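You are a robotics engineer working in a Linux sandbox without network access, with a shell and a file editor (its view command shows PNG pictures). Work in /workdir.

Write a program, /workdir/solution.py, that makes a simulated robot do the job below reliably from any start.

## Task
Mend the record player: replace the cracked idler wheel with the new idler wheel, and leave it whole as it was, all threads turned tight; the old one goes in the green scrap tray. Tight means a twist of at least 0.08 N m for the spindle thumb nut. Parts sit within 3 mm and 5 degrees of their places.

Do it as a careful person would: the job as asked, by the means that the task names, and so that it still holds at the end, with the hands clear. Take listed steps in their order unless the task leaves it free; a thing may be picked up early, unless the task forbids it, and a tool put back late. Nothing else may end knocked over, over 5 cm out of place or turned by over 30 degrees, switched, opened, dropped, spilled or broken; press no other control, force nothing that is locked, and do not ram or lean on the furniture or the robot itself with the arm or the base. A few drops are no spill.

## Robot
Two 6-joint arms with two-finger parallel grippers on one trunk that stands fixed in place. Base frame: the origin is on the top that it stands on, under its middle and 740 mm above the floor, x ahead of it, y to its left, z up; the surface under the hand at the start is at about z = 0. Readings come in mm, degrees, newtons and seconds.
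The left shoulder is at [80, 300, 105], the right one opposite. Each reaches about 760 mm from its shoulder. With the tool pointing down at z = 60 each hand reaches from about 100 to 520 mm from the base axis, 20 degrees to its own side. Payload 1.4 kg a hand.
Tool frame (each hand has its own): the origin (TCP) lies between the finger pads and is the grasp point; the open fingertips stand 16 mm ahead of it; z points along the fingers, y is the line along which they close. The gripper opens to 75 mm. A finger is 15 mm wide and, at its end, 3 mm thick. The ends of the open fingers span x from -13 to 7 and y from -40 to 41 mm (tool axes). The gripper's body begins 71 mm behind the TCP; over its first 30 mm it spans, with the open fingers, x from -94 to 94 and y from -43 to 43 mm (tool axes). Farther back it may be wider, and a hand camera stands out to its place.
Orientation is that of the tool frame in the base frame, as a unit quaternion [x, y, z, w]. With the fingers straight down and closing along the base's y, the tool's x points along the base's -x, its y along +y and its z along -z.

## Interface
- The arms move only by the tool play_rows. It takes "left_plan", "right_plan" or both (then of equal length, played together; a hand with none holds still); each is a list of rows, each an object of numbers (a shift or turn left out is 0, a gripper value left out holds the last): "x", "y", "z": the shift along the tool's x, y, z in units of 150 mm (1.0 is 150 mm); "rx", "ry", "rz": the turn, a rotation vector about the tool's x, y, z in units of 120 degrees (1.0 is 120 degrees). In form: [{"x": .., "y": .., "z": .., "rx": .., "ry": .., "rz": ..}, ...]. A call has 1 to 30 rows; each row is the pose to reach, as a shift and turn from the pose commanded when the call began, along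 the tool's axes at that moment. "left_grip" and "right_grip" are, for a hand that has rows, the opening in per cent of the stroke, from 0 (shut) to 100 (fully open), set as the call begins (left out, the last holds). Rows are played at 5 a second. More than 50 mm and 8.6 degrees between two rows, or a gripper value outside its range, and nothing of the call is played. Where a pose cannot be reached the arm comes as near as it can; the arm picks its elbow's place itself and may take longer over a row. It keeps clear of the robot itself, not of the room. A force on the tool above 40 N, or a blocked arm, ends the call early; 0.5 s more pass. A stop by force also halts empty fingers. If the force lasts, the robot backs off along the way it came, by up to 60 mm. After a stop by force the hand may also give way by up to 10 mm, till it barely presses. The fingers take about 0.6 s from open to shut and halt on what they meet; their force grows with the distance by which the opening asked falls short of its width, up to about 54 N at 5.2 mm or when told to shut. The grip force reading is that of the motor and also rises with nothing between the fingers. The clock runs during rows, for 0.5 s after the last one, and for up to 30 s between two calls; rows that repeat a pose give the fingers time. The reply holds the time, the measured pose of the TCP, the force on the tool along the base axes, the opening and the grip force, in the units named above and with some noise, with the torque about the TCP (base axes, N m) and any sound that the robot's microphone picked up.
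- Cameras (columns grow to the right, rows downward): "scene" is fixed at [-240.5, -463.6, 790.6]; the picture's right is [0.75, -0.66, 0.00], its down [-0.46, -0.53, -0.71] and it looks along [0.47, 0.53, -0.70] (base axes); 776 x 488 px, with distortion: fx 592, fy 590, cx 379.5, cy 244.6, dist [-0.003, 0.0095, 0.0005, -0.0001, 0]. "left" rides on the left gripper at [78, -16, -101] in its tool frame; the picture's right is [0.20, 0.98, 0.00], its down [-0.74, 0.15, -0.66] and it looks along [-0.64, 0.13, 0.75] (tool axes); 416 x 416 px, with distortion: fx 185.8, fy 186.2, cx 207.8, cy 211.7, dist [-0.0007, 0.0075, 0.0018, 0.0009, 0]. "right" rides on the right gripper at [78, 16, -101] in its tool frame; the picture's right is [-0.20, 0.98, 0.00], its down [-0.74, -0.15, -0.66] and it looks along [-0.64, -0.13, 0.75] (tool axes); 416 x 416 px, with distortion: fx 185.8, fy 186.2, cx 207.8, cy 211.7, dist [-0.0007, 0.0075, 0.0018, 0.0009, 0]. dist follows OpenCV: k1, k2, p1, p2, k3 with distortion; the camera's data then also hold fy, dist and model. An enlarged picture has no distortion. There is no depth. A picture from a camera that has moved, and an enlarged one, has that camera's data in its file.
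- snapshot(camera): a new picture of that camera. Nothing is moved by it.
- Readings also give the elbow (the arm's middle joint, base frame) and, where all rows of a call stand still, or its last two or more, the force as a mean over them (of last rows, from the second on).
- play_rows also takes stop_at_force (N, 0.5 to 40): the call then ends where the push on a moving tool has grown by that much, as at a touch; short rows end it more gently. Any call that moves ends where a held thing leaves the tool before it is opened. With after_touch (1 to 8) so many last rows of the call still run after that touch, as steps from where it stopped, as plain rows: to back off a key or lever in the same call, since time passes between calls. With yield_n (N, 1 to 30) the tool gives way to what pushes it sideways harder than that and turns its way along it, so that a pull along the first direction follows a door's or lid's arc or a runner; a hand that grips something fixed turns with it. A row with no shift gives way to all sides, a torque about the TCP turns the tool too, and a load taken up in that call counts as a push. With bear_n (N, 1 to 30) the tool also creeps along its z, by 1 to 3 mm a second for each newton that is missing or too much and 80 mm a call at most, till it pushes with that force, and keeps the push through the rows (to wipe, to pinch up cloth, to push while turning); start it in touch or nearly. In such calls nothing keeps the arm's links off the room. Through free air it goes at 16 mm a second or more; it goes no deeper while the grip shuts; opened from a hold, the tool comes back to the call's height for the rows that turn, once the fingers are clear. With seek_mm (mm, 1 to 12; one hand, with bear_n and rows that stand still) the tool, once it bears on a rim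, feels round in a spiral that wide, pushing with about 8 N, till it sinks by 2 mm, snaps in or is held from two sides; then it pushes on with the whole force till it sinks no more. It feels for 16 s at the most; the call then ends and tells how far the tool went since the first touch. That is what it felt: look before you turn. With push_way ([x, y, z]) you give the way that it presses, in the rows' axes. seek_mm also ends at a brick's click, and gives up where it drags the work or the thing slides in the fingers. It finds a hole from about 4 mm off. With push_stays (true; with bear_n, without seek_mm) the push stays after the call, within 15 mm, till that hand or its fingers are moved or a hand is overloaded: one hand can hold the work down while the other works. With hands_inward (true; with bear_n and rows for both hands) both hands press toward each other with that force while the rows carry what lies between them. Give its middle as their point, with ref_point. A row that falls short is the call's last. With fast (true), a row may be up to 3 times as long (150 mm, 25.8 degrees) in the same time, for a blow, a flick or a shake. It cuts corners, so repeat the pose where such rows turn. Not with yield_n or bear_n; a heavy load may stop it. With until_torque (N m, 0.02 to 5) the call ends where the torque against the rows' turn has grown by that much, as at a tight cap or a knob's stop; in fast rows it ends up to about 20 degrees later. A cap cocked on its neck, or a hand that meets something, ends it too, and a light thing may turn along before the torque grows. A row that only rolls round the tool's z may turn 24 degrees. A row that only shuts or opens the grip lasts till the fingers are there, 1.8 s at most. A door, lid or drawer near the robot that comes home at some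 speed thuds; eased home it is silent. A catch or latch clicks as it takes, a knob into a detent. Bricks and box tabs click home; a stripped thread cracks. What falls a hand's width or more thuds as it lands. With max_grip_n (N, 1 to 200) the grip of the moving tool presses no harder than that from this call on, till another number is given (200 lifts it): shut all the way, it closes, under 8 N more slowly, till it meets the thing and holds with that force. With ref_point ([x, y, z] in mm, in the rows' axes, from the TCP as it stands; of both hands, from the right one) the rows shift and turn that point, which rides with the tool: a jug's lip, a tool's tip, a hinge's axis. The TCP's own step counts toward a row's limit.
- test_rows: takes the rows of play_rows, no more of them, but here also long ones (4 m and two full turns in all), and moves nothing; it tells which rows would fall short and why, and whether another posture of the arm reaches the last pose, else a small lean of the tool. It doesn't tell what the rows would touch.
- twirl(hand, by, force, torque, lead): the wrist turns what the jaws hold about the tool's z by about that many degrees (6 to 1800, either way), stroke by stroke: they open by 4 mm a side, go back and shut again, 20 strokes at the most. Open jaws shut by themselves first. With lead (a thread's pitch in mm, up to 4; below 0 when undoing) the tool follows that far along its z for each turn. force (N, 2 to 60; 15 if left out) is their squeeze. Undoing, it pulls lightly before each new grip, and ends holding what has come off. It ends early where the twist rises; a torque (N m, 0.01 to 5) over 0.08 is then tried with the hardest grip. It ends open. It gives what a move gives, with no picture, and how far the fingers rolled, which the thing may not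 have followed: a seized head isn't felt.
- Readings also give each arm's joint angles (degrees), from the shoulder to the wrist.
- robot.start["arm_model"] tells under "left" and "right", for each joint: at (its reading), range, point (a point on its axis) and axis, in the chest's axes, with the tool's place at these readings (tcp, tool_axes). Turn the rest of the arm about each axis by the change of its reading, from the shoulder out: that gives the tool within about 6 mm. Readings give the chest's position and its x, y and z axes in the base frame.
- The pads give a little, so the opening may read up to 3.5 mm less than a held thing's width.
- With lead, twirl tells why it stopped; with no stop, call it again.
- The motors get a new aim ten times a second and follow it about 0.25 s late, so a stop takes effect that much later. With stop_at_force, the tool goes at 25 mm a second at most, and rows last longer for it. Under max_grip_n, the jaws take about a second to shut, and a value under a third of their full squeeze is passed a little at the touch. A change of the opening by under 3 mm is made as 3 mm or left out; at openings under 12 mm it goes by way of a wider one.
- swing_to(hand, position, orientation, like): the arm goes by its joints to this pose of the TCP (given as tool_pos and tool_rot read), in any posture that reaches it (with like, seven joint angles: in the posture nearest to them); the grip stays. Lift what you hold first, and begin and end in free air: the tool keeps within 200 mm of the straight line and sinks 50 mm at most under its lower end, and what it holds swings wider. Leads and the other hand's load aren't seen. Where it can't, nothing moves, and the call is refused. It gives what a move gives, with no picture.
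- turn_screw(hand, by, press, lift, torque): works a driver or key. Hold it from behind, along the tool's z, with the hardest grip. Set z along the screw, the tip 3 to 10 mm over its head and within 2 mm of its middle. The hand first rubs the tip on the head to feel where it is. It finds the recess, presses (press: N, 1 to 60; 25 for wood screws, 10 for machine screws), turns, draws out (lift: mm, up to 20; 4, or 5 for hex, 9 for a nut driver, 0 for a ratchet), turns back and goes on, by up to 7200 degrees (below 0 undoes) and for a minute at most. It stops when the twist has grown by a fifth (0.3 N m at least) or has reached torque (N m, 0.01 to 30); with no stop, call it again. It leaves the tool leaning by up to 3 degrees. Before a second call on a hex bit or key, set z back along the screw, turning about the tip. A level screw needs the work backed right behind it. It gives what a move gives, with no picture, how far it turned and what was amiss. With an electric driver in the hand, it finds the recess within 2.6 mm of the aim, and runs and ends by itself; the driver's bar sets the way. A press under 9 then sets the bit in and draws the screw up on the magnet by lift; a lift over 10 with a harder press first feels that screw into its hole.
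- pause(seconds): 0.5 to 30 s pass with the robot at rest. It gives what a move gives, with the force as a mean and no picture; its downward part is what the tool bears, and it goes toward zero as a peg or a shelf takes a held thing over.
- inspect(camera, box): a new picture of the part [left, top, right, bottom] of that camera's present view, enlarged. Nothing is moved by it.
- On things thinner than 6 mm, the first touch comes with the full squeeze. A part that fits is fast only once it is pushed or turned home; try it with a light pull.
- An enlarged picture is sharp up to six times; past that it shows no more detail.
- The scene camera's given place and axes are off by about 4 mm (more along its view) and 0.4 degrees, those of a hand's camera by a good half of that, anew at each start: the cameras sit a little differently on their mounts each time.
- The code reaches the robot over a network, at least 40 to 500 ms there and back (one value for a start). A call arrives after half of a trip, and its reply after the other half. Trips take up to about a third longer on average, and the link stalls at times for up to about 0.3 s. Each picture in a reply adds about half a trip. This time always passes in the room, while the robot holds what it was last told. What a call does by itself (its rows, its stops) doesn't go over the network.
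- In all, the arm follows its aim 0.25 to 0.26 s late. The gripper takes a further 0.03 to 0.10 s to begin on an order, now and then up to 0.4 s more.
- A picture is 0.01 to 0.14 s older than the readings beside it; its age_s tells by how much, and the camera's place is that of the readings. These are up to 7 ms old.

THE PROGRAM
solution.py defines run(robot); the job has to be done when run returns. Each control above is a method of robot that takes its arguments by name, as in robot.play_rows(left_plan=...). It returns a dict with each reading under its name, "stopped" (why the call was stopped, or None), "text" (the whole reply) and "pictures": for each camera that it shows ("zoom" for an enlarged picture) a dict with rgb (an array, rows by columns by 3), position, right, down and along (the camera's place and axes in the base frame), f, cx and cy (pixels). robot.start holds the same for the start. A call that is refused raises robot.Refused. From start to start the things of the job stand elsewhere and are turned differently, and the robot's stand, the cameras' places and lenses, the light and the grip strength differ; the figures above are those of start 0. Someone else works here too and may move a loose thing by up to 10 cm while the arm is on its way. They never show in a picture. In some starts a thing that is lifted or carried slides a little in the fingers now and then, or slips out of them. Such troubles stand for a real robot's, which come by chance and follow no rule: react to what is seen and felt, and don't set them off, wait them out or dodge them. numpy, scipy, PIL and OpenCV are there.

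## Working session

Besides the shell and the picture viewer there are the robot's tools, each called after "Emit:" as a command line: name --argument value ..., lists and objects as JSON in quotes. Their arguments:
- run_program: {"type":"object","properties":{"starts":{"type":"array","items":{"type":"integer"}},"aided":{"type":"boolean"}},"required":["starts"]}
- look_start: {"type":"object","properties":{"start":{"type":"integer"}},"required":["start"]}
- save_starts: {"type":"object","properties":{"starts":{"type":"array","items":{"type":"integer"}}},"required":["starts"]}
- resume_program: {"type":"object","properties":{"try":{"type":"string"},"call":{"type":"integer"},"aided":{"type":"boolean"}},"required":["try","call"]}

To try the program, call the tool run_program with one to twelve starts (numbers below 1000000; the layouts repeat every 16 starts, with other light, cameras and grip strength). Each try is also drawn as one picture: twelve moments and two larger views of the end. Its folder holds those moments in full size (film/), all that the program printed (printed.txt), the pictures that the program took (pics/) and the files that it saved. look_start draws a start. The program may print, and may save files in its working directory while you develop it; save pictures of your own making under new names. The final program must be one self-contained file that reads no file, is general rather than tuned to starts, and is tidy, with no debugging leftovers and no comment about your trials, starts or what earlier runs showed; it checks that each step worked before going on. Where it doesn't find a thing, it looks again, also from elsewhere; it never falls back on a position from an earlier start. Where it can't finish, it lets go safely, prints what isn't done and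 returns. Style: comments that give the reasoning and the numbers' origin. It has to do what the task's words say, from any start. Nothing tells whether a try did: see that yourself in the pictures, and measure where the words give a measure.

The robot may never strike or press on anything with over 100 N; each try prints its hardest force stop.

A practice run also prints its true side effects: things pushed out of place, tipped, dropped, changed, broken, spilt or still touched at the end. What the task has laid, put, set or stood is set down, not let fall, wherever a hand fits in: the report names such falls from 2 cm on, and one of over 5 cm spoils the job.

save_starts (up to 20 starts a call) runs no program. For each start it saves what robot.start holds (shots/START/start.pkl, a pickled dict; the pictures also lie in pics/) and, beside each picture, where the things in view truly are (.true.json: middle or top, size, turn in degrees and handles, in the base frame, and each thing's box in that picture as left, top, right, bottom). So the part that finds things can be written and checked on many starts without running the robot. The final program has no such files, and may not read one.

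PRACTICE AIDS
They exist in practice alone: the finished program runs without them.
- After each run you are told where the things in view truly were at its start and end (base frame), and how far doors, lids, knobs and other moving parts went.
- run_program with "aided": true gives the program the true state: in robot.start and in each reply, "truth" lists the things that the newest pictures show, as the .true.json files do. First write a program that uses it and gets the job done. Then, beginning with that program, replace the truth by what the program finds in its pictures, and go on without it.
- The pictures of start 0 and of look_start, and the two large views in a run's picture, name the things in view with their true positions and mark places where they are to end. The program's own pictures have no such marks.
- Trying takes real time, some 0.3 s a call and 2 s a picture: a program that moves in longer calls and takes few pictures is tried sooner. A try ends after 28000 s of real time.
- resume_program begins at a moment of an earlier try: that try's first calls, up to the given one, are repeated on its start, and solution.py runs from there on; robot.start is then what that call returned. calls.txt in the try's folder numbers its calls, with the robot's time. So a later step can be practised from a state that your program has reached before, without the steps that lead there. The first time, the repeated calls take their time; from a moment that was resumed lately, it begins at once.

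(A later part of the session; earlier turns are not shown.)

```bash
cd /workdir; sed -n 1195,1690p solution.py
```

```text
        """Searches for a loose thing until a close look confirms it."""
        for place in self.lookouts(thing, arm):
            pose = self.spot(arm, thing, place) if self.look_from(arm, place) else None
            if pose is not None:
                flat = frame(*self.resting_places(thing, pose[None, :3, 3])[0], bearing(pose[:3, 0]))
                # The arm's errors stay under 3 degrees and 8 mm.
                thing.propped = thing is not self.tray and (slope(pose) > 3 or abs(pose - flat)[2, 3] > 8)
                thing.pose = pose if thing.propped else flat
                return
        raise Trouble(f"the {thing.name} is not to be found")


# ------------------------------------------------------------------------------ the job

STROKE_ROLL = 100  # the wrist rolls 118 degrees either way; the rest is for its errors
TIGHT = 0.25       # N m: the 0.08 asked for, and what friction and noise add to the reading at most
STROKES = 24       # twice what the thread's six turns take
MAX_LEAN = 38      # from 43 degrees on the hand's body would meet the bench
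ATTEMPTS = 8
PARKING = {"left": (240, 270), "right": (160, -130)}  # open bench on each arm's side of the player
OFF_FOOT = {"left": 160, "right": 135}  # the tray leaves the right arm little of it farther from its foot


class Job(Bench):
    """The steps of the repair.  Each can be begun again from whatever a setback left."""

    # ---- taking and putting down

    @staticmethod
    def grasp_pose(part, hand):
        """The hand, turned as it is, with its pads on the part and its lowest corner at the height for that."""
        hand = inv(part.pose) @ hand
        lowest = apply(hand, [(x, 0, FINGERTIP) for x in (-6, 7)])[:, 2].min()
        return part.pose @ frame(*-apply(hand, PAD)[:2], part.tips - lowest) @ hand

    def choose_grasp(self, arm, part):
        """Beside the robot or the leaflet there is room only at another lean.  What has failed comes last."""
        choices, tilt = [], attitude(part.pose) @ frame(yaw=-bearing(part.pose[:3, 0]))
        limit = MAX_LEAN if part.tilt or arm.radius(part.pose) < 100 else 30
        for lean in np.unique((part.lean + np.arange(-50, 41, 5)).clip(-limit, limit)):
            for cost, pose in self.turns(arm, lambda yaw: self.grasp_pose(part, tilt @ hand_frame(yaw, lean))):
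                hold = inv(pose) @ part.pose @ part.posture
                cost += 3 * (lean != part.lean) + abs(lean_of(hold) - part.lean) / 5
                cost += 5 * sum(norm(arm.gap(pose, tried)) < 30 for tried in part.tried)
                cost += 20 * abs(pose[2, 1])  # the hand comes straight down, so both fingers should be level
                if slope(pose) > 179 - MAX_LEAN and abs(hold[1, 2]) < 0.09:  # and the pads go on its rim
                    choices.append((cost, pose))
        return self.best_pose(arm, choices, part.opening, but=part)

    def close_on(self, arm, part):
        arm.shut(part.squeeze)
        if not part.width - 4.5 < arm.width < part.width + 2:
            raise Setback(f"the fingers did not close on the {part.name}")

    def confirm(self, arm, thing, search=12):
        if not self.locate(arm, thing, search):
            raise Setback(f"the {thing.name} is not where it was")

    def grip(self, arm, part):
        """Grips a part where it rests, and measures how it is held."""
        if not part.mounted:
            self.find(arm, part)
        hand = self.choose_grasp(arm, part)
        if hand is None:
            raise Setback(f"the {part.name} is out of reach")
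        part.tried.append(hand)
        self.travel(arm, raised(hand, 30), part.opening)
        self.confirm(arm, part, search=20)
        arm.move(raised(self.grasp_pose(part, hand), 12), step=10)
        self.confirm(arm, part)
        for _ in range(4):
            arm.approach(self.grasp_pose(part, hand))
            self.confirm(arm, part)
            gap = arm.gap(arm.pose, self.grasp_pose(part, hand))
            if norm(gap[:2]) < 1.5 and abs(gap[2]) < 1.2:
                break
        if norm(gap[:3]) > 4:
            raise Setback(f"the hand does not get to the {part.name}")
        self.close_on(arm, part)
        part.tried.clear()
        # While it still rests, its height is known, so one picture fixes how it is held.
        self.locate(arm, part, search=6)
        self.take_up(arm, part)

    def take_up(self, arm, part):
        arm.part, arm.hold, arm.trim = part, inv(arm.pose) @ part.pose, np.zeros(6)
        part.pose, part.mounted, part.propped = None, False, False

    def height_of_load(self, arm):
        return (arm.pose @ arm.hold)[2, 3]

    def pick(self, part):
        """Has a part in its hand, lifted clear of its pin.  Returns that arm."""
        arm = self.arms[part.side]
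        for _ in range(5):
            if arm.part is not part:
                self.grip(arm, part)
                self.lift(arm)
            if not part.tilt:
                part.may_have_tumbled = False
                return arm
            self.tip_over(arm)
        raise Setback(f"the {part.name} does not come upright")

    def tip_over(self, arm):
        """Puts a tumbled part down with the hand leaning the other way, so that it topples toward upright."""
        part = arm.part
        own = arm.hold @ part.posture
        lean = np.clip(lean_of(own), -MAX_LEAN, MAX_LEAN)
        part.lay(lean_of(own) - lean)
        middle = (0, 0, part.height / 2)
        arm.hold = frame(*apply(own, middle)) @ inv(hand_frame(0, lean)) @ frame(*-apply(part.posture, middle))
        self.put_aside(arm)
        part.top_way = (part.pose @ part.posture)[:3, 2]

    def pick_squarely(self, part):
        """Fitting needs the usual grip; a part held at another lean is put down in the open and taken anew."""
        arm = self.pick(part)
        if abs(lean_of(arm.hold) - part.lean) > 4:
            self.put_aside(arm)
        return self.pick(part)

    def lift(self, arm):
        part, start, height = arm.part, arm.pose, self.height_of_load(arm)
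        on_pin = self.is_over_pin(part, start @ arm.hold, 5) and height > DECK_Z
        rise = max(part.entry + 10 - height if on_pin else 0, min(15, LOOK_HEIGHT - start[2, 3]), 0)
        for extra in (0, 12):  # 10 N more for a clip that sits tight
            arm.move(raised(start, rise + extra), step=5)
            if not on_pin or self.height_of_load(arm) > min(height + rise - 8, part.entry):
                return
        self.let_go(arm)
        raise Setback(f"the {part.name} does not come off")

    def load_at(self, arm, place, yaw):
        """The tool's pose that has the load upright at a place."""
        heading = bearing(inv(arm.hold)[:3, 1]) - 90
        return frame(*place, yaw - heading) @ inv(arm.hold)

    def bring(self, arm, place, above, room=0):
        """Carries the load over a place.  Returns a yaw with that much room to let go there, or None."""
        arm.offset = arm.surveyed  # what the last look added to that holds only where it was taken
        choices = self.turns(arm, lambda yaw: self.load_at(arm, place, yaw))
        pose = self.best_pose(arm, choices, arm.part.width + 12, least=room)
        if pose is None:
            return None
        self.travel(arm, raised(pose, above))
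        return arm.outward(pose) + arm.roll(pose)

    def press(self, arm, goal, lag):
        """Lowers the hand toward a goal and past it, until it is held `lag` mm behind its command.

        The arm is a spring of about 0.8 N/mm, which tells a touch better than the force readings."""
        depth = lag + 2
        for _ in range(4):
            arm.move(raised(goal, -depth), step=4)
            behind = arm.pose[2, 3] - (goal[2, 3] - depth)
            if behind > lag:
                return
            depth += lag + 2 - behind
        raise Setback(f"the {arm.part.name} found nothing to rest on")

    def let_go(self, arm):
        part = arm.part
        arm.relax()
        pose = arm.pose @ arm.hold
        arm.open(part.width + 12)
        part.pose = frame(*pose[:3, 3], bearing(pose[:3, 0]))

    def set_down(self, arm, place, yaw):
        part = arm.part
        self.check_hold(arm)
        goal = self.load_at(arm, place, yaw)
        arm.move(raised(goal, 8), step=12)
        self.press(arm, goal, 4.5)
        self.let_go(arm)
        part.pose[2, 3] = place[2]
        arm.move(raised(arm.pose, 30), step=8)

    def put_aside(self, arm, taken=()):
        part = arm.part
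        # With places to choose from, a tight one is passed over at first.
        for room in (5, 0):
            refused = list(taken)
            for on_deck in [part is self.clip] + [False] * 5:
                # The clip waits on the deck, from where it cannot fall far, out of the right hand's way.
                place = (apply(self.player.pose, (-35, -40, DECK_Z)) if on_deck
                         else self.free_place(arm, part.radius, refused))
                # A tipped part lands after the fingertips.
                yaw = self.bring(arm, place + [0, 0, 4 if part.tilt else 0], 20, room=room)
                if yaw is not None:
                    if on_deck:
                        self.look(arm)
                    return self.set_down(arm, place, yaw)
                refused.append(Solid.drum(5, (0, 40), place))
        raise Trouble(f"there is no place to put the {part.name} down")

    def free_place(self, arm, radius, taken=()):
        """The roomiest place on the bench before an arm."""
        places = grid((*PARKING[arm.side], 16), 100, 5)
        room = np.min([solid.distance(places) for solid in self.obstacles() + list(taken)], 0) - radius
        # A part may overhang the bench's edge, but its middle keeps well back from it.
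        room = np.minimum(room, BENCH_LEFT - 25 - radius / 4 - places[:, 1])
        # Near the arm's foot or the trunk, the hand would meet the robot itself.
        for centre, least in ((arm.pivots[0, :2], OFF_FOOT[arm.side]), ((0, 0), 160)):
            room = np.minimum(room, norm(places[:, :2] - centre, axis=1) - least)
        return places[room.argmax()] * [1, 1, 0]

    # ---- fitting a part on its pin

    def start_on_pin(self, arm, yaw, bite):
        """Gets the load's bore `bite` mm onto its pin."""
        part = arm.part
        # The pins' tips guide it in from 1.5 mm off.  After two misses it tries all round.
        for aside in ((0, 0), (0, 0), (1.2, 0), (-1.2, 0), (0, 1.2), (0, -1.2), (2.2, 0), (-2.2, 0)):
            def at(height):
                return self.load_at(arm, apply(self.on_pin(part, height, yaw), (*aside, 0)), yaw)

            self.watch_load(arm)
            for _ in range(5):
                arm.approach(at(part.entry + 4))
                self.watch_load(arm)
                gap = arm.gap(arm.pose @ arm.hold, at(part.entry + 4) @ arm.hold)
                if norm(gap[:2]) < 0.8:
                    break
            arm.move(at(part.entry - 8), step=2)
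            self.watch_load(arm)
            if self.height_of_load(arm) < part.entry - bite and self.is_over_pin(part, arm.pose @ arm.hold, 2.5):
                return
            arm.move(at(part.entry + 12), step=5)
        raise Setback(f"the {part.name} does not go on")

    def watch_load(self, arm):
        self.look(arm)
        self.check_hold(arm)

    def fit_part(self, arm, part, snaps=False):
        """Puts a part on its pin, presses it home, and looks."""
        seat, arm.heard = self.on_pin(part, part.seat)[:3, 3], ""
        if part.mounted:
            if part.pose[2, 3] < part.seat + 2 and not snaps:
                return
            self.grip(arm, part)
            yaw = arm.outward(arm.pose) + arm.roll(arm.pose)
        else:
            yaw = self.bring(self.pick_squarely(part), seat, part.entry + 14 - part.seat)
            if yaw is None:
                self.put_aside(arm)
                raise Setback(f"the {part.name} needs another grip")
            self.start_on_pin(arm, yaw, 3.5)
        for lag in (22, 32) if snaps else (5,):  # for the clip some 20 N and, if need be, 28 N
            self.press(arm, self.load_at(arm, seat, yaw), lag)
            if not snaps or "snap" in arm.heard:
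                break
        else:  # put down, it is looked at anew: it may be the wrong way up
            self.lift(arm)
            self.put_aside(arm)
            raise Setback(f"the {part.name} does not snap on")
        self.let_go(arm)
        arm.move(raised(arm.pose, 15), step=8)
        if not self.is_on_pin(arm, part, [part.pose[2, 3], part.seat]) or part.pose[2, 3] > part.seat + 2:
            raise Setback(f"the {part.name} is not home")
        part.pose = self.on_pin(part, part.seat)

    # ---- the thumb nut

    def nut_pose(self, roll, rise=0):
        hand = hand_frame(self.arms["left"].outward(self.nut.pose) + roll, 0)
        return raised(self.grasp_pose(self.nut, hand), rise)

    def see_nut(self, arm):
        if not self.is_on_pin(arm, self.nut, [self.nut.pose[2, 3]]):
            self.nut.mounted = False
            raise Setback("the thumb nut is not on the spindle")

    def grip_nut(self, arm, roll):
        """Rolls the open hand round to one end of a stroke and grips the nut on the spindle."""
        arm.play([arm.aim] + arm.aims_through([self.nut_pose(roll, 7)], turn=24), opening=44, fast=True)
        for _ in range(3):
            arm.approach(self.nut_pose(roll))
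            self.see_nut(arm)
            gap = arm.gap(arm.pose, self.nut_pose(roll))
            # Any lower and the fingertips would take the platter's hub with them.
            if norm(gap[:2]) < 2 and -2.5 < gap[2] < 2:
                break
        self.close_on(arm, self.nut)

    def come_to_nut(self, arm, roll):
        self.travel(arm, self.nut_pose(roll, 25), 44)
        self.look(arm)

    def unscrew(self, arm):
        nut = self.nut
        self.come_to_nut(arm, -STROKE_ROLL)
        for _ in range(STROKES):
            self.grip_nut(arm, -STROKE_ROLL)
            hold = inv(arm.pose) @ nut.pose
            arm.play(arm.aims_through([self.nut_pose(STROKE_ROLL, 0.5)], turn=20), fast=True)
            if nut.pose[2, 3] < nut.seat + 4.3:  # the thread is 6 mm long
                continue
            # A pull of some 10 N: a free nut follows it by 9 mm, one on its thread by what the pads give.
            before = arm.pose
            arm.move(raised(before, 11), step=6)
            if arm.pose[2, 3] - before[2, 3] > 6.5:
                nut.pose = arm.pose @ hold
                self.take_up(arm, nut)
                return self.lift(arm)
            arm.relax()
        raise Trouble("the thumb nut does not come off")

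    def start_nut(self, arm):
        nut = self.nut
        # From this high the camera sees the spindle's tip under the nut.
        top = self.on_pin(nut, SPINDLE_TOP + 30)
        yaw = arm.outward(top) + STROKE_ROLL
        self.pick_squarely(nut)
        arm.offset = arm.surveyed
        self.travel(arm, self.load_at(arm, top[:3, 3], yaw))
        self.find_spindle(arm)
        self.start_on_pin(arm, yaw, 1.2)
        nut.pose, nut.mounted, arm.part = self.on_pin(nut, self.height_of_load(arm)), True, None
        arm.relax()

    def stroke(self, arm, feeling):
        """Turns the gripped nut down by one stroke.  Returns after how many degrees it stalled, if it did.

        On a seated nut the pads slip from knurl to knurl, 45 degrees apart, and bear a twist only on the
        way up each.  So the twist is read at rest after every 18 degrees, and not left to a torque stop."""
        push = (arm.pose - self.nut_pose(STROKE_ROLL))[2, 3] - 3.5  # some 3 N make the thread catch
        aims = arm.aims_through([self.nut_pose(STROKE_ROLL, push), self.nut_pose(-STROKE_ROLL, push)], turn=20)
        for piece in [aims[:2], *([aim] for aim in aims[2:])] if feeling else [aims]:
            stopped = arm.play(piece, fast=True)
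            if arm.reply[arm.side + "_wrist_torque"][2] > TIGHT:
                return STROKE_ROLL - arm.roll(arm.pose)
            if stopped:
                break
        return None

    def turn_home(self, arm):
        """Screws the gripped nut down until it stalls, and from a fresh grip stalls again at once."""
        nut, stalled = self.nut, False
        for _ in range(STROKES):
            stall = self.stroke(arm, feeling=stalled or nut.pose[2, 3] < nut.seat + 1.2)
            arm.relax()
            if stalled and stall is not None and stall < 60:
                return True
            stalled = stall is not None
            self.grip_nut(arm, STROKE_ROLL)
        return False

    # ---- the steps

    def get_ready(self):
        for arm in self.arms.values():
            arm.swing(arm.solve(arm.home, arm.joints))
            arm.open(STROKE)
            arm.calibrate()

    def remove_nut(self, arm):
        if self.nut.mounted:
            self.unscrew(arm)
        for_platter = Solid.drum(self.platter.radius, (0, 40), self.free_place(arm, self.platter.radius))
        self.put_aside(self.pick(self.nut), [for_platter])

    def remove_platter(self, arm):
        self.put_aside(self.pick(self.platter))

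    def remove_clip(self, arm):
        self.put_aside(self.pick(self.clip))

    def scrap_old_wheel(self, arm):
        wheel = self.old_wheel
        self.find(arm, self.tray)
        if not wheel.mounted and arm.part is not wheel:
            self.find(arm, wheel)
            if self.is_in_tray(wheel) and self.choose_grasp(arm, wheel) is None:
                return  # it fell into a corner of the tray, where the fingers cannot lay it any better
        yaw = self.bring(self.pick(wheel), apply(self.tray.pose, (0, 0, TRAY_FLOOR)), 40)
        if yaw is None:
            raise Setback("the hand has no room over the scrap tray")
        self.confirm(arm, self.tray, search=25)
        self.set_down(arm, apply(self.tray.pose, (0, 0, TRAY_FLOOR)), yaw)
        self.confirm(arm, wheel)
        if not self.is_in_tray(wheel):
            raise Setback("the cracked wheel is not in the scrap tray")

    def fit_new_wheel(self, arm):
        self.fit_part(arm, self.new_wheel)

    def fit_clip(self, arm):
        self.fit_part(arm, self.clip, snaps=True)

    def fit_platter(self, arm):
        self.fit_part(arm, self.platter)

    def screw_on(self, arm):
        if self.nut.mounted:
            self.come_to_nut(arm, STROKE_ROLL)
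            self.grip_nut(arm, STROKE_ROLL)
        else:
            self.start_nut(arm)
        tight = self.turn_home(arm)
        arm.open(44)
        arm.move(raised(arm.pose, 15), step=8)
        self.see_nut(arm)
        if self.nut.pose[2, 3] > self.nut.seat + 2.5:  # it is cocked, or has not caught the thread
            self.unscrew(arm)
            self.put_aside(arm)
            raise Setback("the thumb nut does not go home")
        if not tight:
            raise Trouble("the thumb nut does not come tight")

    # ---- seeing it through

    def back_off(self, arm):
        """Frees a hand from whatever it is at, keeping its load if it still has one."""
        arm.recover()
        if arm.part:
            arm.shut(arm.part.squeeze)
            self.lift(arm)
        else:
            if arm.width > 5:  # it may be shut on something
                arm.open(min(arm.width + 12, STROKE))
            pose, z = arm.pose, arm.pose[2, 3]  # straight up at first, if it is round something on the bench
            arm.move(raised(pose, max(30 - z, 0)), arm.stood_off(raised(pose, np.clip(LOOK_HEIGHT - z, 0, 35))), step=8)
        arm.recover()
        arm.offset = arm.surveyed

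    def take_stock(self, arm):
        """After a setback: a part that got loose has either slid down its pin or lies about."""
        loose = [part for part in self.parts if part.pose is not None and not part.mounted]
        at_pin = [part for part in loose if self.is_over_pin(part, part.pose, 12)]
        for part in loose:
            part.pose = frame(*self.resting_places(part, part.pose[None, :3, 3])[0])
            if isinstance(part, SmallPart):
                part.may_have_tumbled, part.top_way = True, np.zeros(3)
                part.lay(0)
        if at_pin or self.player_missed:
            self.regain_player(arm)
        for part in at_pin:
            self.is_on_pin(arm, part, part.seat + np.array([0, 3, 6]))

    def persist(self, step, arm):
        """Does a step with one arm, or with both if that is None, and repeats it after a setback."""
        for attempt in range(ATTEMPTS):
            try:
                if arm is None:
                    return step()
                if attempt:
                    self.back_off(arm)
                    self.take_stock(arm)
                self.withdraw(but=arm)
                return step(arm)
            except (Setback, self.robot.Refused) as setback:
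                reason = setback
        raise Trouble(reason)

    def give_up(self, arm):
        """Puts down what the hand holds and takes it out of the way."""
        for _ in range(3):
            try:
                self.back_off(arm)
                if arm.part:
                    self.put_aside(arm)
                return self.travel(arm, arm.home)
            except (Setback, Trouble, self.robot.Refused) as trouble:
                print(f"The {arm.side} hand is not clear yet: {trouble}.")

    def mend(self):
        left, right = self.arms.values()
        steps = [("get the hands ready", self.get_ready, None),
                 ("find the record player", self.survey, None),
                 ("take the thumb nut off", self.remove_nut, left),
                 ("take the platter off", self.remove_platter, left),
                 ("take the idler clip off", self.remove_clip, left),
                 ("put the cracked wheel into the scrap tray", self.scrap_old_wheel, right),
                 ("fit the new wheel", self.fit_new_wheel, right),
                 ("fit the idler clip", self.fit_clip, left),
                 ("fit the platter", self.fit_platter, left),
                 ("screw the thumb nut tight", self.screw_on, left),
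                 ("take the hands clear", self.withdraw, None)]
        for done, (_, step, arm) in enumerate(steps):
            try:
                self.persist(step, arm)
            except Trouble as trouble:
                print(f"Stopped, since {trouble}.  Not done: {'; '.join(name for name, _, _ in steps[done:])}.")
                for hand in [arm] if arm else [left, right]:
                    self.give_up(hand)
                return
        print("The record player is mended.")


def run(robot):
    Job(robot).mend()
```

View /workdir/runs/055_start162/film.png

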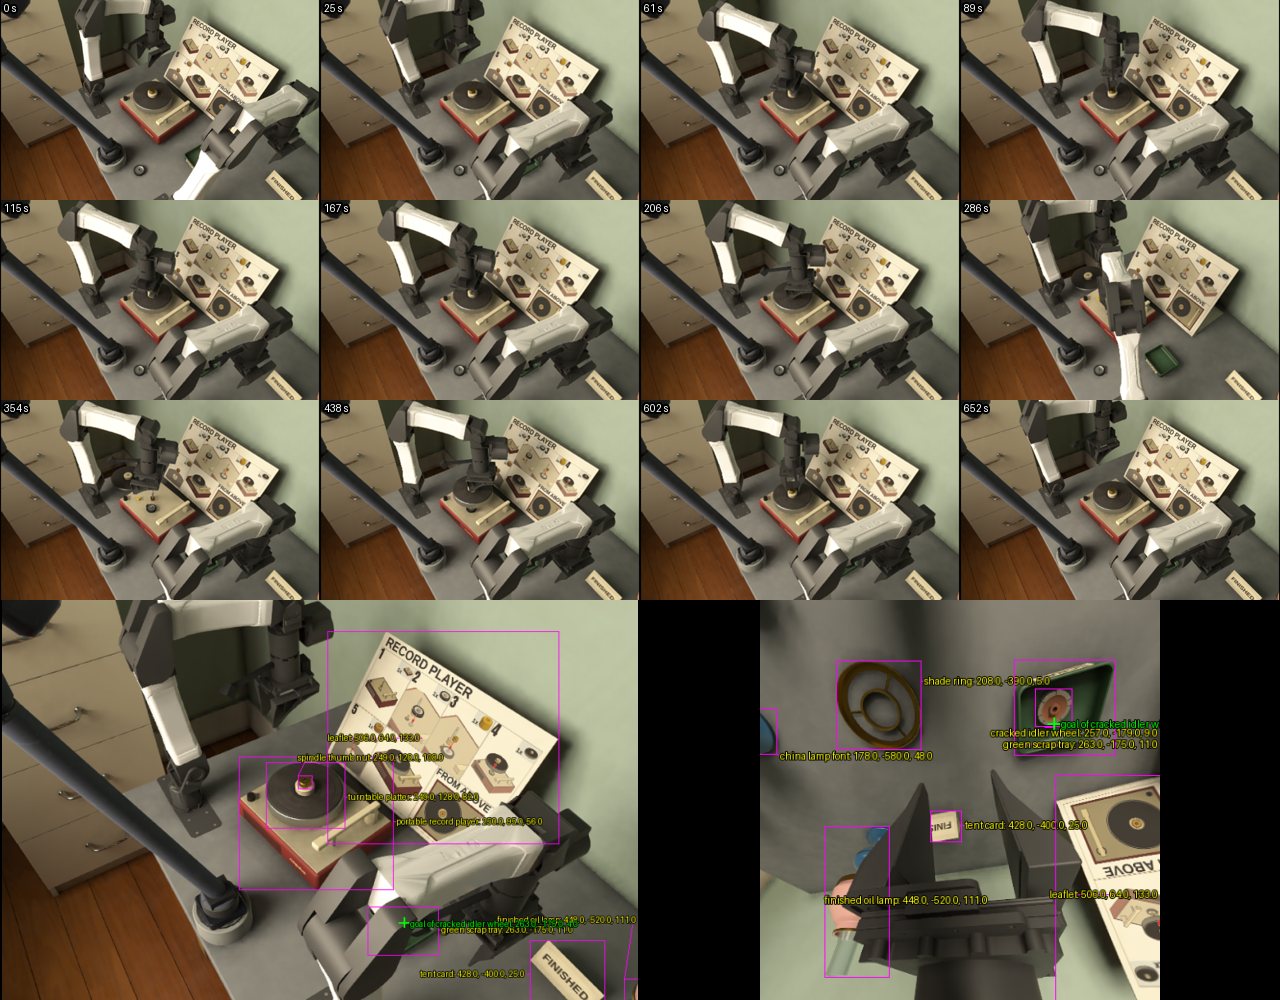

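```bash
cd /workdir; head -5 runs/055_start162/calls.txt | cut -c1-300; wc -l runs/055_start162/calls.txt; ls runs/055_start162/pics | wc -l; ls runs/055_start162/pics | sed -n 1,12p; grep -n "def turns" -A12 solution.py; grep -n "def best_pose" -A22 solution.py; grep -n "def on_pin" -A8 solution.py; grep -n "class Part" -A45 solution.py
```

```text
1 1.0 s swing_to
2 1.9 s play_rows
3 2.2 s inspect
4 3.7 s swing_to
5 4.6 s play_rows
496 runs/055_start162/calls.txt
412
000_left.json
000_left.png
000_right.json
000_right.png
000_scene.json
000_scene.png
003_zoom.json
003_zoom.png
006_zoom.json
006_zoom.png
007_zoom.json
007_zoom.png
876:    def turns(arm, pose_for):
877-        """The poses pose_for(yaw) that the wrist can roll to, each with a small cost for that."""
878-        outward = arm.outward(pose_for(0))
879-        return [(abs(roll) / 60, pose_for(outward + roll)) for roll in range(-100, 101, 10)]
880-
881-    def best_pose(self, arm, choices, opening, but=None, least=0):
882-        """Of these pairs of cost and pose, the pose with the most room for its cost, or None."""
883-        points, obstacles, ranked = hand_points(opening), self.obstacles(but), []
884-        # The tray's thin walls could slip between the hand's points, so from outside it counts as a block.
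885-        blocks = [] if self.tray.pose is None else [TRAY_BLOCK.moved(self.tray.pose)]
886-        for cost, pose in choices:
887-            beside = [block for block in blocks if block.distance(pose[:3, 3] * [1, 1, 0]) > 0]
888-            room = self.clearance(points, [pose, raised(pose, 25), arm.stood_off(raised(pose, 25))], obstacles + beside)
881:    def best_pose(self, arm, choices, opening, but=None, least=0):
882-        """Of these pairs of cost and pose, the pose with the most room for its cost, or None."""
883-        points, obstacles, ranked = hand_points(opening), self.obstacles(but), []
884-        # The tray's thin walls could slip between the hand's points, so from outside it counts as a block.
885-        blocks = [] if self.tray.pose is None else [TRAY_BLOCK.moved(self.tray.pose)]
886-        for cost, pose in choices:
887-            beside = [block for block in blocks if block.distance(pose[:3, 3] * [1, 1, 0]) > 0]
888-            room = self.clearance(points, [pose, raised(pose, 25), arm.stood_off(raised(pose, 25))], obstacles + beside)
889-            if room > least:
890-                ranked.append((cost - min(room, 12), pose))  # more room than 12 mm is no gain
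891-        for margin in (10, 3):  # for what the readings are off by, and what later looks will correct
892-            for _, pose in sorted(ranked, key=lambda choice: choice[0]):
893-                above = raised(pose, np.clip(LOOK_HEIGHT - pose[2, 3], 0, 30))
894-                if arm.reaches(pose) and arm.gets_through([*self.way(arm, above, opening), pose], margin):
895-                    return pose
896-        return None
897-
898-    def way(self, arm, goal, opening):
899-        """The corners of a way to a pose, no higher than needed, so that a slip is a short fall."""
900-        start, end, points = arm.stood_off(arm.pose), arm.stood_off(goal), hand_points(max(arm.width, opening))
901-        if arm.part:
902-            underside = [ring(radius, 0, np.linspace(0, 360, int(radius) + 2))
903-                         for radius in np.arange(arm.part.radius, 0, -5)]
809:    def on_pin(self, part, height, yaw=0):
810-        return self.player.pose @ frame(*part.pin, height, yaw - bearing(self.player.pose[:3, 0]))
811-
812-    def is_over_pin(self, part, pose, within):
813-        return norm((pose - self.on_pin(part, 0))[:2, 3]) < within
814-
815-    def is_in_tray(self, part):
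816-        x, y, z = apply(inv(self.tray.pose), part.pose[:3, 3])
817-        return abs(x) < TRAY_HALF[0] - 10 and abs(y) < TRAY_HALF[1] - 10 and z < TRAY_TOP
384:class Part(Thing):
385-    """A round part with a bore, which goes on a pin of the player."""
386-
387-    def __init__(self, name, outline, marks, gap, drums, *, side, width, tips, squeeze, lean, pin, seat, entry,
388-                 play=0.2):
389-        # The solids stay a little inside the true shape, so that they do not hide its own edges.
390-        super().__init__(name, drums[0][0], outline, marks, gap,
391-                         [Solid.drum(radius - 0.9, (low + 0.7, high - 0.7)) for radius, low, high in drums])
392-        self.height = drums[-1][2]
393-        self.side = side        # the hand that handles it
394-        self.width = width      # of what the fingers close on
395-        self.opening = width + 18
396-        self.tips = tips        # height of the fingertips over its underside
397-        self.squeeze = squeeze  # N
398-        self.lean = lean        # of the hand from the vertical; it spares the wrist's pitch joint
399-        self.pin = pin
400-        self.seat = seat        # its height when it is home
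401-        self.entry = entry      # its height when the bore's mouth meets the pin's tip
402-        self.play = play        # how far off its pin it may seem; a crisp outline needs no such help
403-        self.mounted = False    # whether it is on its pin, home or not
404-        self.tried = []         # the hand's poses at which the present grip has failed
405-
406-
407-class SmallPart(Part):
408-    """A part so squat that a fall can leave it on its side or overturned.
409-
410-    Its pose is then that of an upright frame beneath its middle, and posture leads from there to its own."""
411-
412-    def __init__(self, *arguments, rims, **details):
413-        super().__init__(*arguments, **details)
414-        self.rims, self.upright = rims, (self.outline, self.marks, self.solids)
415-        self.top_way = np.zeros(3)  # where its top pointed when the hand laid it down, if it did
416-
417-    def lay(self, tilt):
418-        """Takes it to be tipped about y: by 90 degrees it is on its side, by 180 overturned."""
419-        middle = abs(twist([0, 0, 0, 0, tilt, 0])[2, :3]) @ (self.radius, 0, self.height / 2)
420-        self.tilt, self.posture = tilt, twist([0, 0, middle, 0, tilt, 0]) @ frame(z=-self.height / 2)
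421-        outline, marks, solids = self.upright
422-        self.outline = self.outline_as_laid if tilt else outline
423-        self.marks = move_edges(frame(z=middle - self.height / 2), marks)
424-        self.solids = [solid.moved(self.posture) for solid in solids]
425-
426-    def outline_as_laid(self, eye):
427-        return [move_edges(self.posture, edges)
428-                for edges in tumbled_outline(apply(inv(self.posture), eye), *self.rims)]
429-
```

```bash
cd /workdir; sed -n 1,480p solution.py
```

```text
"""Mend the record player: put the new idler wheel in and the cracked one into the scrap tray.

Order of work, from the leaflet: thumb nut off, platter off, idler clip off, wheels changed,
then clip, platter and nut back on.  The left hand does nut, platter and clip; the right hand,
on whose side the new wheel and the tray stand, changes the wheels.

The arms' readings are millimetres and degrees off, so they only serve to get near.  Each grasp
and each fit is steered by the hand's own camera, which sees fingers, part and player at once.
Units are mm, degrees and newtons; a pose is a 4 x 4 matrix; a part's origin is the middle of
its underside.
"""
import cv2
import numpy as np
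from scipy.optimize import least_squares
from scipy.spatial import ConvexHull
from scipy.spatial.transform import Rotation

inv = np.linalg.inv
norm = np.linalg.norm


class Trouble(Exception):
    """The job cannot go on."""


class Setback(Exception):
    """A step failed in a way that looking again and repeating it can mend."""


# ----------------------------------------------------------------------------- geometry

def twist(six):
    """The pose for a shift and a rotation vector."""
    pose = np.eye(4)
    pose[:3, :3] = Rotation.from_rotvec(np.array(six[3:], float), degrees=True).as_matrix()
    pose[:3, 3] = six[:3]
    return pose


def untwist(pose):
    return np.r_[pose[:3, 3], Rotation.from_matrix(pose[:3, :3]).as_rotvec(degrees=True)]


def frame(x=0, y=0, z=0, yaw=0):
    return twist([x, y, z, 0, 0, yaw])


def from_axes(axes, position):
    pose = np.eye(4)
    pose[:3, :3] = Rotation.from_matrix(np.transpose(axes)).as_matrix()
    pose[:3, 3] = position
    return pose


def apply(pose, points):
    return np.asarray(points, float) @ pose[:3, :3].T + pose[:3, 3]


def bearing(vector):
    return np.degrees(np.arctan2(vector[1], vector[0]))


def wrap(angle):
    return (angle + 180) % 360 - 180


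def slope(pose):
    """The angle between the pose's z and the vertical."""
    return np.degrees(np.arccos(np.clip(pose[2, 2], -1, 1)))


def attitude(pose):
    return frame(*-pose[:3, 3]) @ pose


def ring(radius, z, angles, centre=(0, 0)):
    a = np.radians(angles)
    return np.c_[centre[0] + radius * np.cos(a), centre[1] + radius * np.sin(a), np.full(len(a), z)]


class Solid:
    """A convex body that can hide things from a camera or be in the hand's way."""

    def __init__(self, corners):
        self.corners = np.array(corners, float)
        self.planes = np.unique(ConvexHull(self.corners).equations.round(6), axis=0)

    @classmethod
    def box(cls, xs, ys, zs):
        return cls([(x, y, z) for x in xs for y in ys for z in zs])

    @classmethod
    def drum(cls, radius, zs, centre=(0, 0)):
        return cls(np.vstack([ring(radius, z, np.arange(0, 360, 18), centre) for z in zs]))

    def moved(self, pose):
        return Solid(apply(pose, self.corners))

    def distance(self, points):
        """Negative inside; outside it errs on the short side."""
        return (points @ self.planes[:, :3].T + self.planes[:, 3]).max(-1)

    def hides(self, points, eye):
        start = points @ self.planes[:, :3].T + self.planes[:, 3]
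        gain = self.planes[:, :3] @ eye + self.planes[:, 3] - start
        cross = -start / np.where(np.abs(gain) < 1e-9, 1e-9, gain)
        enters = np.where(gain <= -1e-9, cross, 0).max(1)
        leaves = np.where(gain > -1e-9, cross, 1).min(1)
        return np.maximum(enters, 0) < np.minimum(leaves, 1)


# ------------------------------------------------------------------------------- vision

# Mixes of red, green and blue that are higher inside an edge than outside it.
LIGHT = np.array([0.25, 0.6, 0.15])
DARK = -LIGHT
YELLOW = np.array([0.6, 0.4, -1.0])
NO_BLUE = np.array([0.0, 0.0, -1.0])
BROWN = np.array([1.0, -1.0, 0.0])
GREEN = np.array([-0.6, 1.0, -0.4])
ANY = np.zeros(3)  # stands for any change of colour


class Picture:
    """A picture and its pinhole.  All that are measured in come from inspect, without distortion."""

    def __init__(self, shot):
        self.pose = from_axes([shot["right"], shot["down"], shot["along"]], shot["position"])
        self.focal = np.array([shot["f"], shot.get("fy", shot["f"])])
        self.centre = np.array([shot["cx"], shot["cy"]]) - 0.5  # array indices name pixel middles
        self.size = np.array(shot["rgb"].shape[1::-1])
        self.image = cv2.GaussianBlur(shot["rgb"].astype(np.float32), (0, 0), 0.8)

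    def pixels(self, points):
        return points[..., :2] / np.maximum(points[..., 2:], 1e-3) * self.focal + self.centre

    def shows(self, pixels):
        return ((pixels > 3) & (pixels < self.size - 4)).all(-1)

    def colours(self, pixels):
        at = np.clip(pixels, -9, 9999).astype(np.float32)
        return cv2.remap(self.image, at[..., 0], at[..., 1], cv2.INTER_LINEAR,
                         borderMode=cv2.BORDER_REPLICATE)


# An edge list has a row for each sample: point, direction along, direction outward, colour mix.

def arc(radius, z, mix, count, span=(0, 360), centre=(0, 0)):
    angles = span[0] + (np.arange(count) + 0.5) * (span[1] - span[0]) / count
    return np.stack([ring(radius, z, angles, centre), ring(1, 0, angles + 90), ring(1, 0, angles),
                     np.tile(mix, (count, 1))], 1)


def line(start, end, outward, mix, count):
    along = np.subtract(end, start)
    points = start + along * ((np.arange(count) + 0.5) / count)[:, None]
    return np.stack(np.broadcast_arrays(points, along / norm(along), np.array(outward), mix), 1)


def move_edges(pose, edges):
    return np.concatenate([apply(pose, edges[:, :1]), apply(attitude(pose), edges[:, 1:3]), edges[:, 3:]], 1)


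def silhouette(eye, bottom, top, count, centre=(0, 0)):
    """Outline of an upright drum from above: near side of its foot, far side of its top.

    bottom and top are (radius, height, colour mix); returns those two arcs."""
    away = eye[:2] - centre
    toward = bearing(away)
    half = np.degrees(np.arccos(min(1, bottom[0] / norm(away))))
    near = arc(*bottom, int(count * half / 180), (toward - 0.85 * half, toward + 0.85 * half), centre)
    far = arc(*top, count - len(near), (toward + 1.1 * half, toward + 360 - 1.1 * half), centre)
    return [near, far]


def match(picture, pose, edges, reach):
    """Looks across each edge, `reach` pixels either way, for a step in its colour mix.

    Returns where the steps are, the directions of search and a weight from their strength."""
    point, along, outward, mix = edges.transpose(1, 0, 2)
    pixel = picture.pixels(apply(pose, point))
    tangent = picture.pixels(apply(pose, point + 0.1 * along)) - pixel
    tangent /= norm(tangent, axis=1, keepdims=True) + 1e-12
    normal = tangent[:, ::-1] * [-1, 1]
    out = picture.pixels(apply(pose, point + 0.1 * outward)) - pixel
    normal *= np.sign((out * normal).sum(1, keepdims=True))
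    steps = np.arange(-reach - 1, reach + 1.01, 0.5)
    across = pixel[:, None] + steps[:, None] * normal[:, None]
    # Three parallel profiles average the grain out.
    profile = sum(picture.colours(across + side * tangent[:, None]) for side in (-1.5, 0, 1.5)) / 3
    change, steps = profile[:, :-2] - profile[:, 2:], steps[1:-1]
    drop = np.where(mix.any(1, keepdims=True), (change * mix[:, None]).sum(2), norm(change, axis=2) / 2)
    peak = np.zeros(drop.shape, bool)
    peak[:, 1:-1] = (drop[:, 1:-1] >= drop[:, :-2]) & (drop[:, 1:-1] > drop[:, 2:])
    best = (drop * peak * np.exp(-0.5 * (steps / (0.8 * reach)) ** 2)).argmax(1).clip(1, len(steps) - 2)
    rows = np.arange(len(best))
    before, top, after = (drop[rows, best + k] for k in (-1, 0, 1))
    shift = steps[best] + 0.25 * np.clip((before - after) / np.minimum(before - 2 * top + after, -1e-6), -1, 1)
    # A step of 2 grey levels stands out of the grain; from 10 on all steps are equally sure.
    weight = np.where(peak[rows, best] & (top > 2), np.minimum(top / 10, 1), 0)
    return pixel + shift[:, None] * normal, normal, weight


def fit(picture, guess, outline, blockers, spread, reaches):
    """Refines a thing's pose in the camera's frame until its edges lie on those in the picture.

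    outline(eye) lists the edges seen from a place, blockers are solids in the camera's frame,
    spread says how far each of the six coordinates may be from the guess, and reaches are the
    widths of search in turn.  Returns the pose and the share of the edges in view that it meets."""
    pose, stiffness = guess, np.diag(1 / np.square(spread))
    for reach in reaches:
        edges = np.vstack(outline(inv(pose)[:3, 3]))
        seen = apply(pose, edges[:, 0])
        in_view = (seen[:, 2] > 20) & picture.shows(picture.pixels(seen))
        for solid in blockers:  # they stand in keeping with the guess
            in_view &= ~solid.hides(apply(guess, edges[:, 0]), np.zeros(3))
        edges = edges[in_view]
        if len(edges) < 20:
            return guess, 0.0
        found, normal, strength = match(picture, pose, edges, reach)

        def misses(trial):
            return ((picture.pixels(apply(trial, edges[:, 0])) - found) * normal).sum(1)

        for scale in (reach / 2, reach / 4, reach / 6, reach / 6):
            miss = misses(pose)
            change = np.stack([misses(pose @ twist(step)) - miss for step in 0.01 * np.eye(6)], 1) / 0.01
            weight = strength / (1 + (miss / max(scale, 0.5)) ** 2) ** 2  # false matches fade out
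            pull = change.T @ (weight * miss) + stiffness @ untwist(inv(guess) @ pose)
            pose = pose @ twist(-np.linalg.solve(change.T @ (change * weight[:, None]) + stiffness, pull))
    return pose, np.mean((np.abs(misses(pose)) < max(1.0, reach / 3)) & (strength > 0))


def scan(picture, view, thing, places, attitudes):
    """Coarse search: tries a thing at each place in each attitude.  Returns the poses with their scores.

    view takes base points to the camera's frame.  The score, at most 1, is the mean contrast
    across the thing's marks, sampled inside and outside.  Taken between logarithms it depends on
    neither exposure nor colour cast; a ratio of e^0.4 = 1.5 counts in full."""
    def score(batch, turn):
        point, _, outward = apply(turn, thing.marks[:, :3]).transpose(1, 0, 2)
        inside, outside = (picture.pixels(apply(view, batch[:, None] + point + side * thing.gap * outward))
                           for side in (-1, 1))
        ratio = np.log((picture.colours(inside) + 6) / (picture.colours(outside) + 6))
        contrast = np.clip((ratio * thing.marks[:, 3]).sum(2) / 0.4, -1, 1)
        return (contrast * picture.shows(inside) * picture.shows(outside)).mean(1)

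    batches = np.array_split(places, len(places) // 5000 + 1)
    scores = np.array([np.concatenate([score(batch, turn) for batch in batches]) for turn in attitudes])
    best = scores.max(0)
    found = []
    while len(found) < 3 and best.max() > 0:
        k = best.argmax()
        near = norm(places - places[k], axis=1) < 15
        plateau = near & (best > best[k] - 0.02) & (places[:, 2] == places[k, 2])  # a strong contrast saturates
        found.append((frame(*places[plateau].mean(0)) @ attitudes[scores[:, k].argmax()], best[k]))
        best = np.where(near, 0, best)
    return found


def grid(centre, half, pitch):
    """Places in a square round the centre, at its height."""
    steps = np.arange(-(half // pitch), half // pitch + 1) * pitch
    return np.array([(x, y, 0) for x in steps for y in steps]) + centre


# ------------------------------------------------------------------------ the things

# The player's frame has its origin on the bench under the spindle, and x toward the tone arm.
# All sizes here were measured in the hand cameras' pictures.
DECK_X, DECK_Y, DECK_Z = (-88.0, 152.0), (-99.5, 90.5), 57.8
SPINDLE, SPINDLE_TOP = (0.0, 0.0), 112.0
POST, POST_TOP = (38.0, -38.0), 79.5  # the idler wheel's post
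MOTOR = (14.6, -38.0)
KNOB = (-72.1, -81.7)

PLAYER_SOLIDS = [
    Solid.box((-93, 157), (-104.5, 95.5), (0, DECK_Z - 1)),  # case
    Solid.box((113, 139), (-92, 86), (80, 101)),             # tone arm
    Solid.box((110, 142), (52, 84), (57, 85)),               # its bearing
    Solid.drum(11, (57, 72), KNOB),
    Solid.drum(8.5, (57, 69.5), SPINDLE),
    Solid.drum(3.7, (69, 100), SPINDLE),
    Solid.drum(1, (100, SPINDLE_TOP - 0.5), SPINDLE),        # slim, so that its own edges show
    Solid.drum(2.7, (57, POST_TOP), POST),
    Solid.drum(2.7, (59, 73), MOTOR),
]
TRAY_HALF, TRAY_FLOOR, TRAY_TOP = (50.0, 42.5), 4.0, 22.0
TRAY_BLOCK = Solid.box(*((-half, half) for half in TRAY_HALF), (-TRAY_TOP, TRAY_TOP))

# The robot keeps clear of itself only by its readings, which can be a centimetre off.
# So its trunk is drawn that much too thick here.
STAND_SOLIDS = [
    Solid.drum(57, (0, 55)),    # the trunk's foot
    Solid.drum(45, (55, 110)),  # its turret, and the pole that leans back from there
    Solid(np.vstack([ring(32, z, range(0, 360, 30), (x, 0)) for x, z in ((0, 95), (-160, 548))])),
    *[Solid.drum(30, (0, 130), (60, y)) for y in (-300, 300)],  # the arms' feet; their plates lie flush
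]
BENCH_LEFT = 400.0  # the bench ends flush with the left arm's plate


def border(xs, ys, z, mix, pitch):
    """The four sides of a rectangle, short of its rounded corners: low x, high x, low y, high y."""
    (x0, x1), (y0, y1) = xs, ys
    sides = [((x0, y0 + 6), (x0, y1 - 6), (-1, 0, 0)), ((x1, y0 + 6), (x1, y1 - 6), (1, 0, 0)),
             ((x0 + 6, y0), (x1 - 6, y0), (0, -1, 0)), ((x0 + 6, y1), (x1 - 6, y1), (0, 1, 0))]
    return [line(np.r_[a, z], np.r_[b, z], outward, mix, int(norm(np.subtract(a, b)) / pitch))
            for a, b, outward in sides]


def deck_outline(eye):
    return border(DECK_X, DECK_Y, DECK_Z, LIGHT, 4) + [
        arc(7.1, 58.2, DARK, 24, (60, 300), MOTOR),
        *silhouette(eye, (9, DECK_Z, NO_BLUE), (9, 70, NO_BLUE), 36, SPINDLE)]


def tray_outline(eye):
    """A far wall's rim stands out against the bench, a near one's against the shade inside."""
    a, b = TRAY_HALF
    near = eye[0] < -a, eye[0] > a, eye[1] < -b, eye[1] > b
    outer = border((-a, a), (-b, b), TRAY_TOP - 0.5, GREEN, 3)
    inner = border((2.7 - a, a - 2.7), (2.7 - b, b - 2.7), TRAY_TOP - 0.3, DARK, 5)
    return [inner[side] if near[side] else outer[side] for side in range(4)]


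def nut_outline(eye):
    # Only its top face is free of knurls.  Brass mirrors its surroundings, so that may be light or dark.
    return [arc(11.7, 11, ANY, 72), arc(3.3, 11, ANY, 24)]


def spindle_outline(eye):
    """The steel tip against the platter's cream hub; the origin is the middle of its top."""
    toward = bearing(eye)
    sides = [line(*ring(3, 0, [angle]) - [(0, 0, 6), (0, 0, 1.5)], ring(1, 0, [angle])[0], -YELLOW, 12)
             for angle in (toward - 90, toward + 90)]
    return sides + [arc(2.2, 0, -YELLOW, 20, (toward + 130, toward + 230))]


def clip_outline(eye):
    # Between the fingers its top lies in shade, where only the lack of blue is left of the yellow.
    return silhouette(eye, (7.1, 0, YELLOW), (6.1, 10.2, NO_BLUE), 60) + [arc(2.7, 10.1, -YELLOW, 12)]


def tumbled_outline(eye, foot, top, height, bore):
    """Nut or clip from any side.  Only its top is chamfered, which tells the two ends apart."""
    toward, half = bearing(eye), np.degrees(np.arccos(min(1, foot / norm(eye[:2]))))
    edges = [line(*ring(foot, 0, [angle]) + [(0, 0, 1), (0, 0, height - 2)], ring(1, 0, [angle])[0], YELLOW, 10)
             for angle in (toward - half, toward + half)]
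    for radius, z, outward in ((foot, 0, -1), (top, height, 1)):
        facing = (eye[2] - z) * outward / norm(eye)
        if facing > 0.1:  # the more of a face is in view, the more its crisp bore counts
            edges += [arc(radius, z, ANY, 40), arc(bore, z, ANY, int(60 * facing))]
        else:
            edges.append(arc(radius, z, YELLOW, 24, (toward - 0.85 * half, toward + 0.85 * half)))
            edges[-1][:, 2, 2] = outward
    return edges


def platter_outline(eye):
    return [arc(75.1, 26, DARK, 120), *silhouette(eye, (19.05, 27.2, LIGHT), (19.1, 39.5, LIGHT), 72)]


def old_wheel_outline(eye):
    # Its grey tyre is now lighter and now darker than what lies behind; the brown disc is sure.
    return [arc(15, 8, BROWN, 72)]


def new_wheel_outline(eye):
    return [arc(15, 8, LIGHT, 72), arc(2.8, 10.2, DARK, 12), *silhouette(eye, (20, 0.6, DARK), (20, 7.8, DARK), 48)]


class Thing:
    """Something to be found: outline is for the fine fit, marks and gap for the coarse scan."""

    def __init__(self, name, radius, outline, marks, gap, solids):
        self.name, self.radius, self.outline, self.solids = name, radius, outline, solids
        self.marks, self.gap = np.vstack(marks), gap
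        self.freedom = (10, 10, 4, 1, 1, 0.01)  # how far from its guessed pose on the bench it may seem
        self.pose = None  # in the base frame, as last seen; None while unknown or in a hand
        self.propped = False  # whether a fall has left it aslant on something
        self.may_have_tumbled, self.tilt, self.posture = False, 0, np.eye(4)  # see SmallPart


class Part(Thing):
    """A round part with a bore, which goes on a pin of the player."""

    def __init__(self, name, outline, marks, gap, drums, *, side, width, tips, squeeze, lean, pin, seat, entry,
                 play=0.2):
        # The solids stay a little inside the true shape, so that they do not hide its own edges.
        super().__init__(name, drums[0][0], outline, marks, gap,
                         [Solid.drum(radius - 0.9, (low + 0.7, high - 0.7)) for radius, low, high in drums])
        self.height = drums[-1][2]
        self.side = side        # the hand that handles it
        self.width = width      # of what the fingers close on
        self.opening = width + 18
        self.tips = tips        # height of the fingertips over its underside
        self.squeeze = squeeze  # N
        self.lean = lean        # of the hand from the vertical; it spares the wrist's pitch joint
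        self.pin = pin
        self.seat = seat        # its height when it is home
        self.entry = entry      # its height when the bore's mouth meets the pin's tip
        self.play = play        # how far off its pin it may seem; a crisp outline needs no such help
        self.mounted = False    # whether it is on its pin, home or not
        self.tried = []         # the hand's poses at which the present grip has failed


class SmallPart(Part):
    """A part so squat that a fall can leave it on its side or overturned.

    Its pose is then that of an upright frame beneath its middle, and posture leads from there to its own."""

    def __init__(self, *arguments, rims, **details):
        super().__init__(*arguments, **details)
        self.rims, self.upright = rims, (self.outline, self.marks, self.solids)
        self.top_way = np.zeros(3)  # where its top pointed when the hand laid it down, if it did

    def lay(self, tilt):
        """Takes it to be tipped about y: by 90 degrees it is on its side, by 180 overturned."""
        middle = abs(twist([0, 0, 0, 0, tilt, 0])[2, :3]) @ (self.radius, 0, self.height / 2)
        self.tilt, self.posture = tilt, twist([0, 0, middle, 0, tilt, 0]) @ frame(z=-self.height / 2)
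        outline, marks, solids = self.upright
        self.outline = self.outline_as_laid if tilt else outline
        self.marks = move_edges(frame(z=middle - self.height / 2), marks)
        self.solids = [solid.moved(self.posture) for solid in solids]

    def outline_as_laid(self, eye):
        return [move_edges(self.posture, edges)
                for edges in tumbled_outline(apply(inv(self.posture), eye), *self.rims)]


def make_parts():
    wheel = dict(drums=[(20, 0, 8), (6, 7, 10)], side="right", width=40, tips=1.5, squeeze=40, lean=10,
                 pin=POST, seat=61.0, entry=POST_TOP)
    return (
        SmallPart("thumb nut", nut_outline, [arc(13, 6, YELLOW, 16)], 6, [(12.5, 0, 11)], rims=(12.3, 11.7, 11, 3.3),
                  side="left", width=25, tips=3.0, squeeze=40, lean=0, pin=SPINDLE, seat=104.3, entry=SPINDLE_TOP,
                  play=3),
        # The platter's bore begins 8 mm above its rim.
        Part("platter", platter_outline, [arc(21, 34, LIGHT, 16), arc(76, 26, DARK, 24)], 8,
             [(78.5, 0, 26), (19, 25, 40)], side="left", width=38, tips=29.5, squeeze=60, lean=6,
             pin=SPINDLE, seat=62.0, entry=SPINDLE_TOP - 8),
        SmallPart("idler clip", clip_outline, [arc(8.5, 5, YELLOW, 16)], 4, [(7, 0, 10)], rims=(6.8, 5.9, 10.1, 2.65),
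                  side="left", width=14, tips=2.5, squeeze=60, lean=0, pin=POST, seat=71.5, entry=POST_TOP),
        Part("cracked wheel", old_wheel_outline, [arc(15, 8, BROWN, 24)], 3, **wheel),
        Part("new wheel", new_wheel_outline, [arc(14.7, 8, LIGHT, 24), arc(20.5, 6, DARK, 16)], 2.8, **wheel),
    )


# ------------------------------------------------------------------------------ the arms

JOINTS = [0, 1, 3, 4, 5, 6]  # of the seven readings, the third is no joint of this arm
# Friction holds each joint until its command is this far ahead; gravity adds a little bias.
FRICTION = np.array([0.35, 0.9, 0.8, 0.55, 0.65, 0.55])
BIAS = np.array([0, -0.1, -0.2, 0, 0, 0])
STROKE = 75.0    # the fingers' full opening
FINGERTIP = 17.0  # how far ahead of the TCP the fingertips touch
PAD = (0, 0, 12)  # the spot between the fingers that goes on a flat part's rim

# Corners of the finger's edges that the hand camera sees: x, y from the inner face, z.
FINGER_EDGES = [
    ((6.04, 0.06, 15.14), (-5.7, -0.15, 13.96), (0, -1, 0), 8),
    ((-5.7, -0.15, 13.96), (-30.89, 0.74, -15.01), (0, -1, 0), 24),
    ((6.69, 2.79, 15.8), (6.72, 7.74, -12.19), (0, 1, 0), 16),
    ((6.72, 7.74, -12.19), (6.83, 15.1, -30.02), (0, 1, 0), 14),
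]


def finger_outline(width):
    edges = []
    for side in (-1, 1):
        for start, end, outward, count in FINGER_EDGES:
            a, b, mirror = np.add(start, (0, width / 2, 0)), np.add(end, (0, width / 2, 0)), np.array([1, side, 1])
            edges.append(line((a + 0.12 * (b - a)) * mirror, (b + 0.12 * (a - b)) * mirror,
                              outward * mirror, DARK, count))
    return edges


def finger_section(z):
    """The finger is a wedge that widens toward -x: its least x and its thickness at this z."""
    return -6 - 0.87 * (FINGERTIP - z), np.interp(-z, (-FINGERTIP, 12, 30, 71), (3, 8, 15, 30))
```

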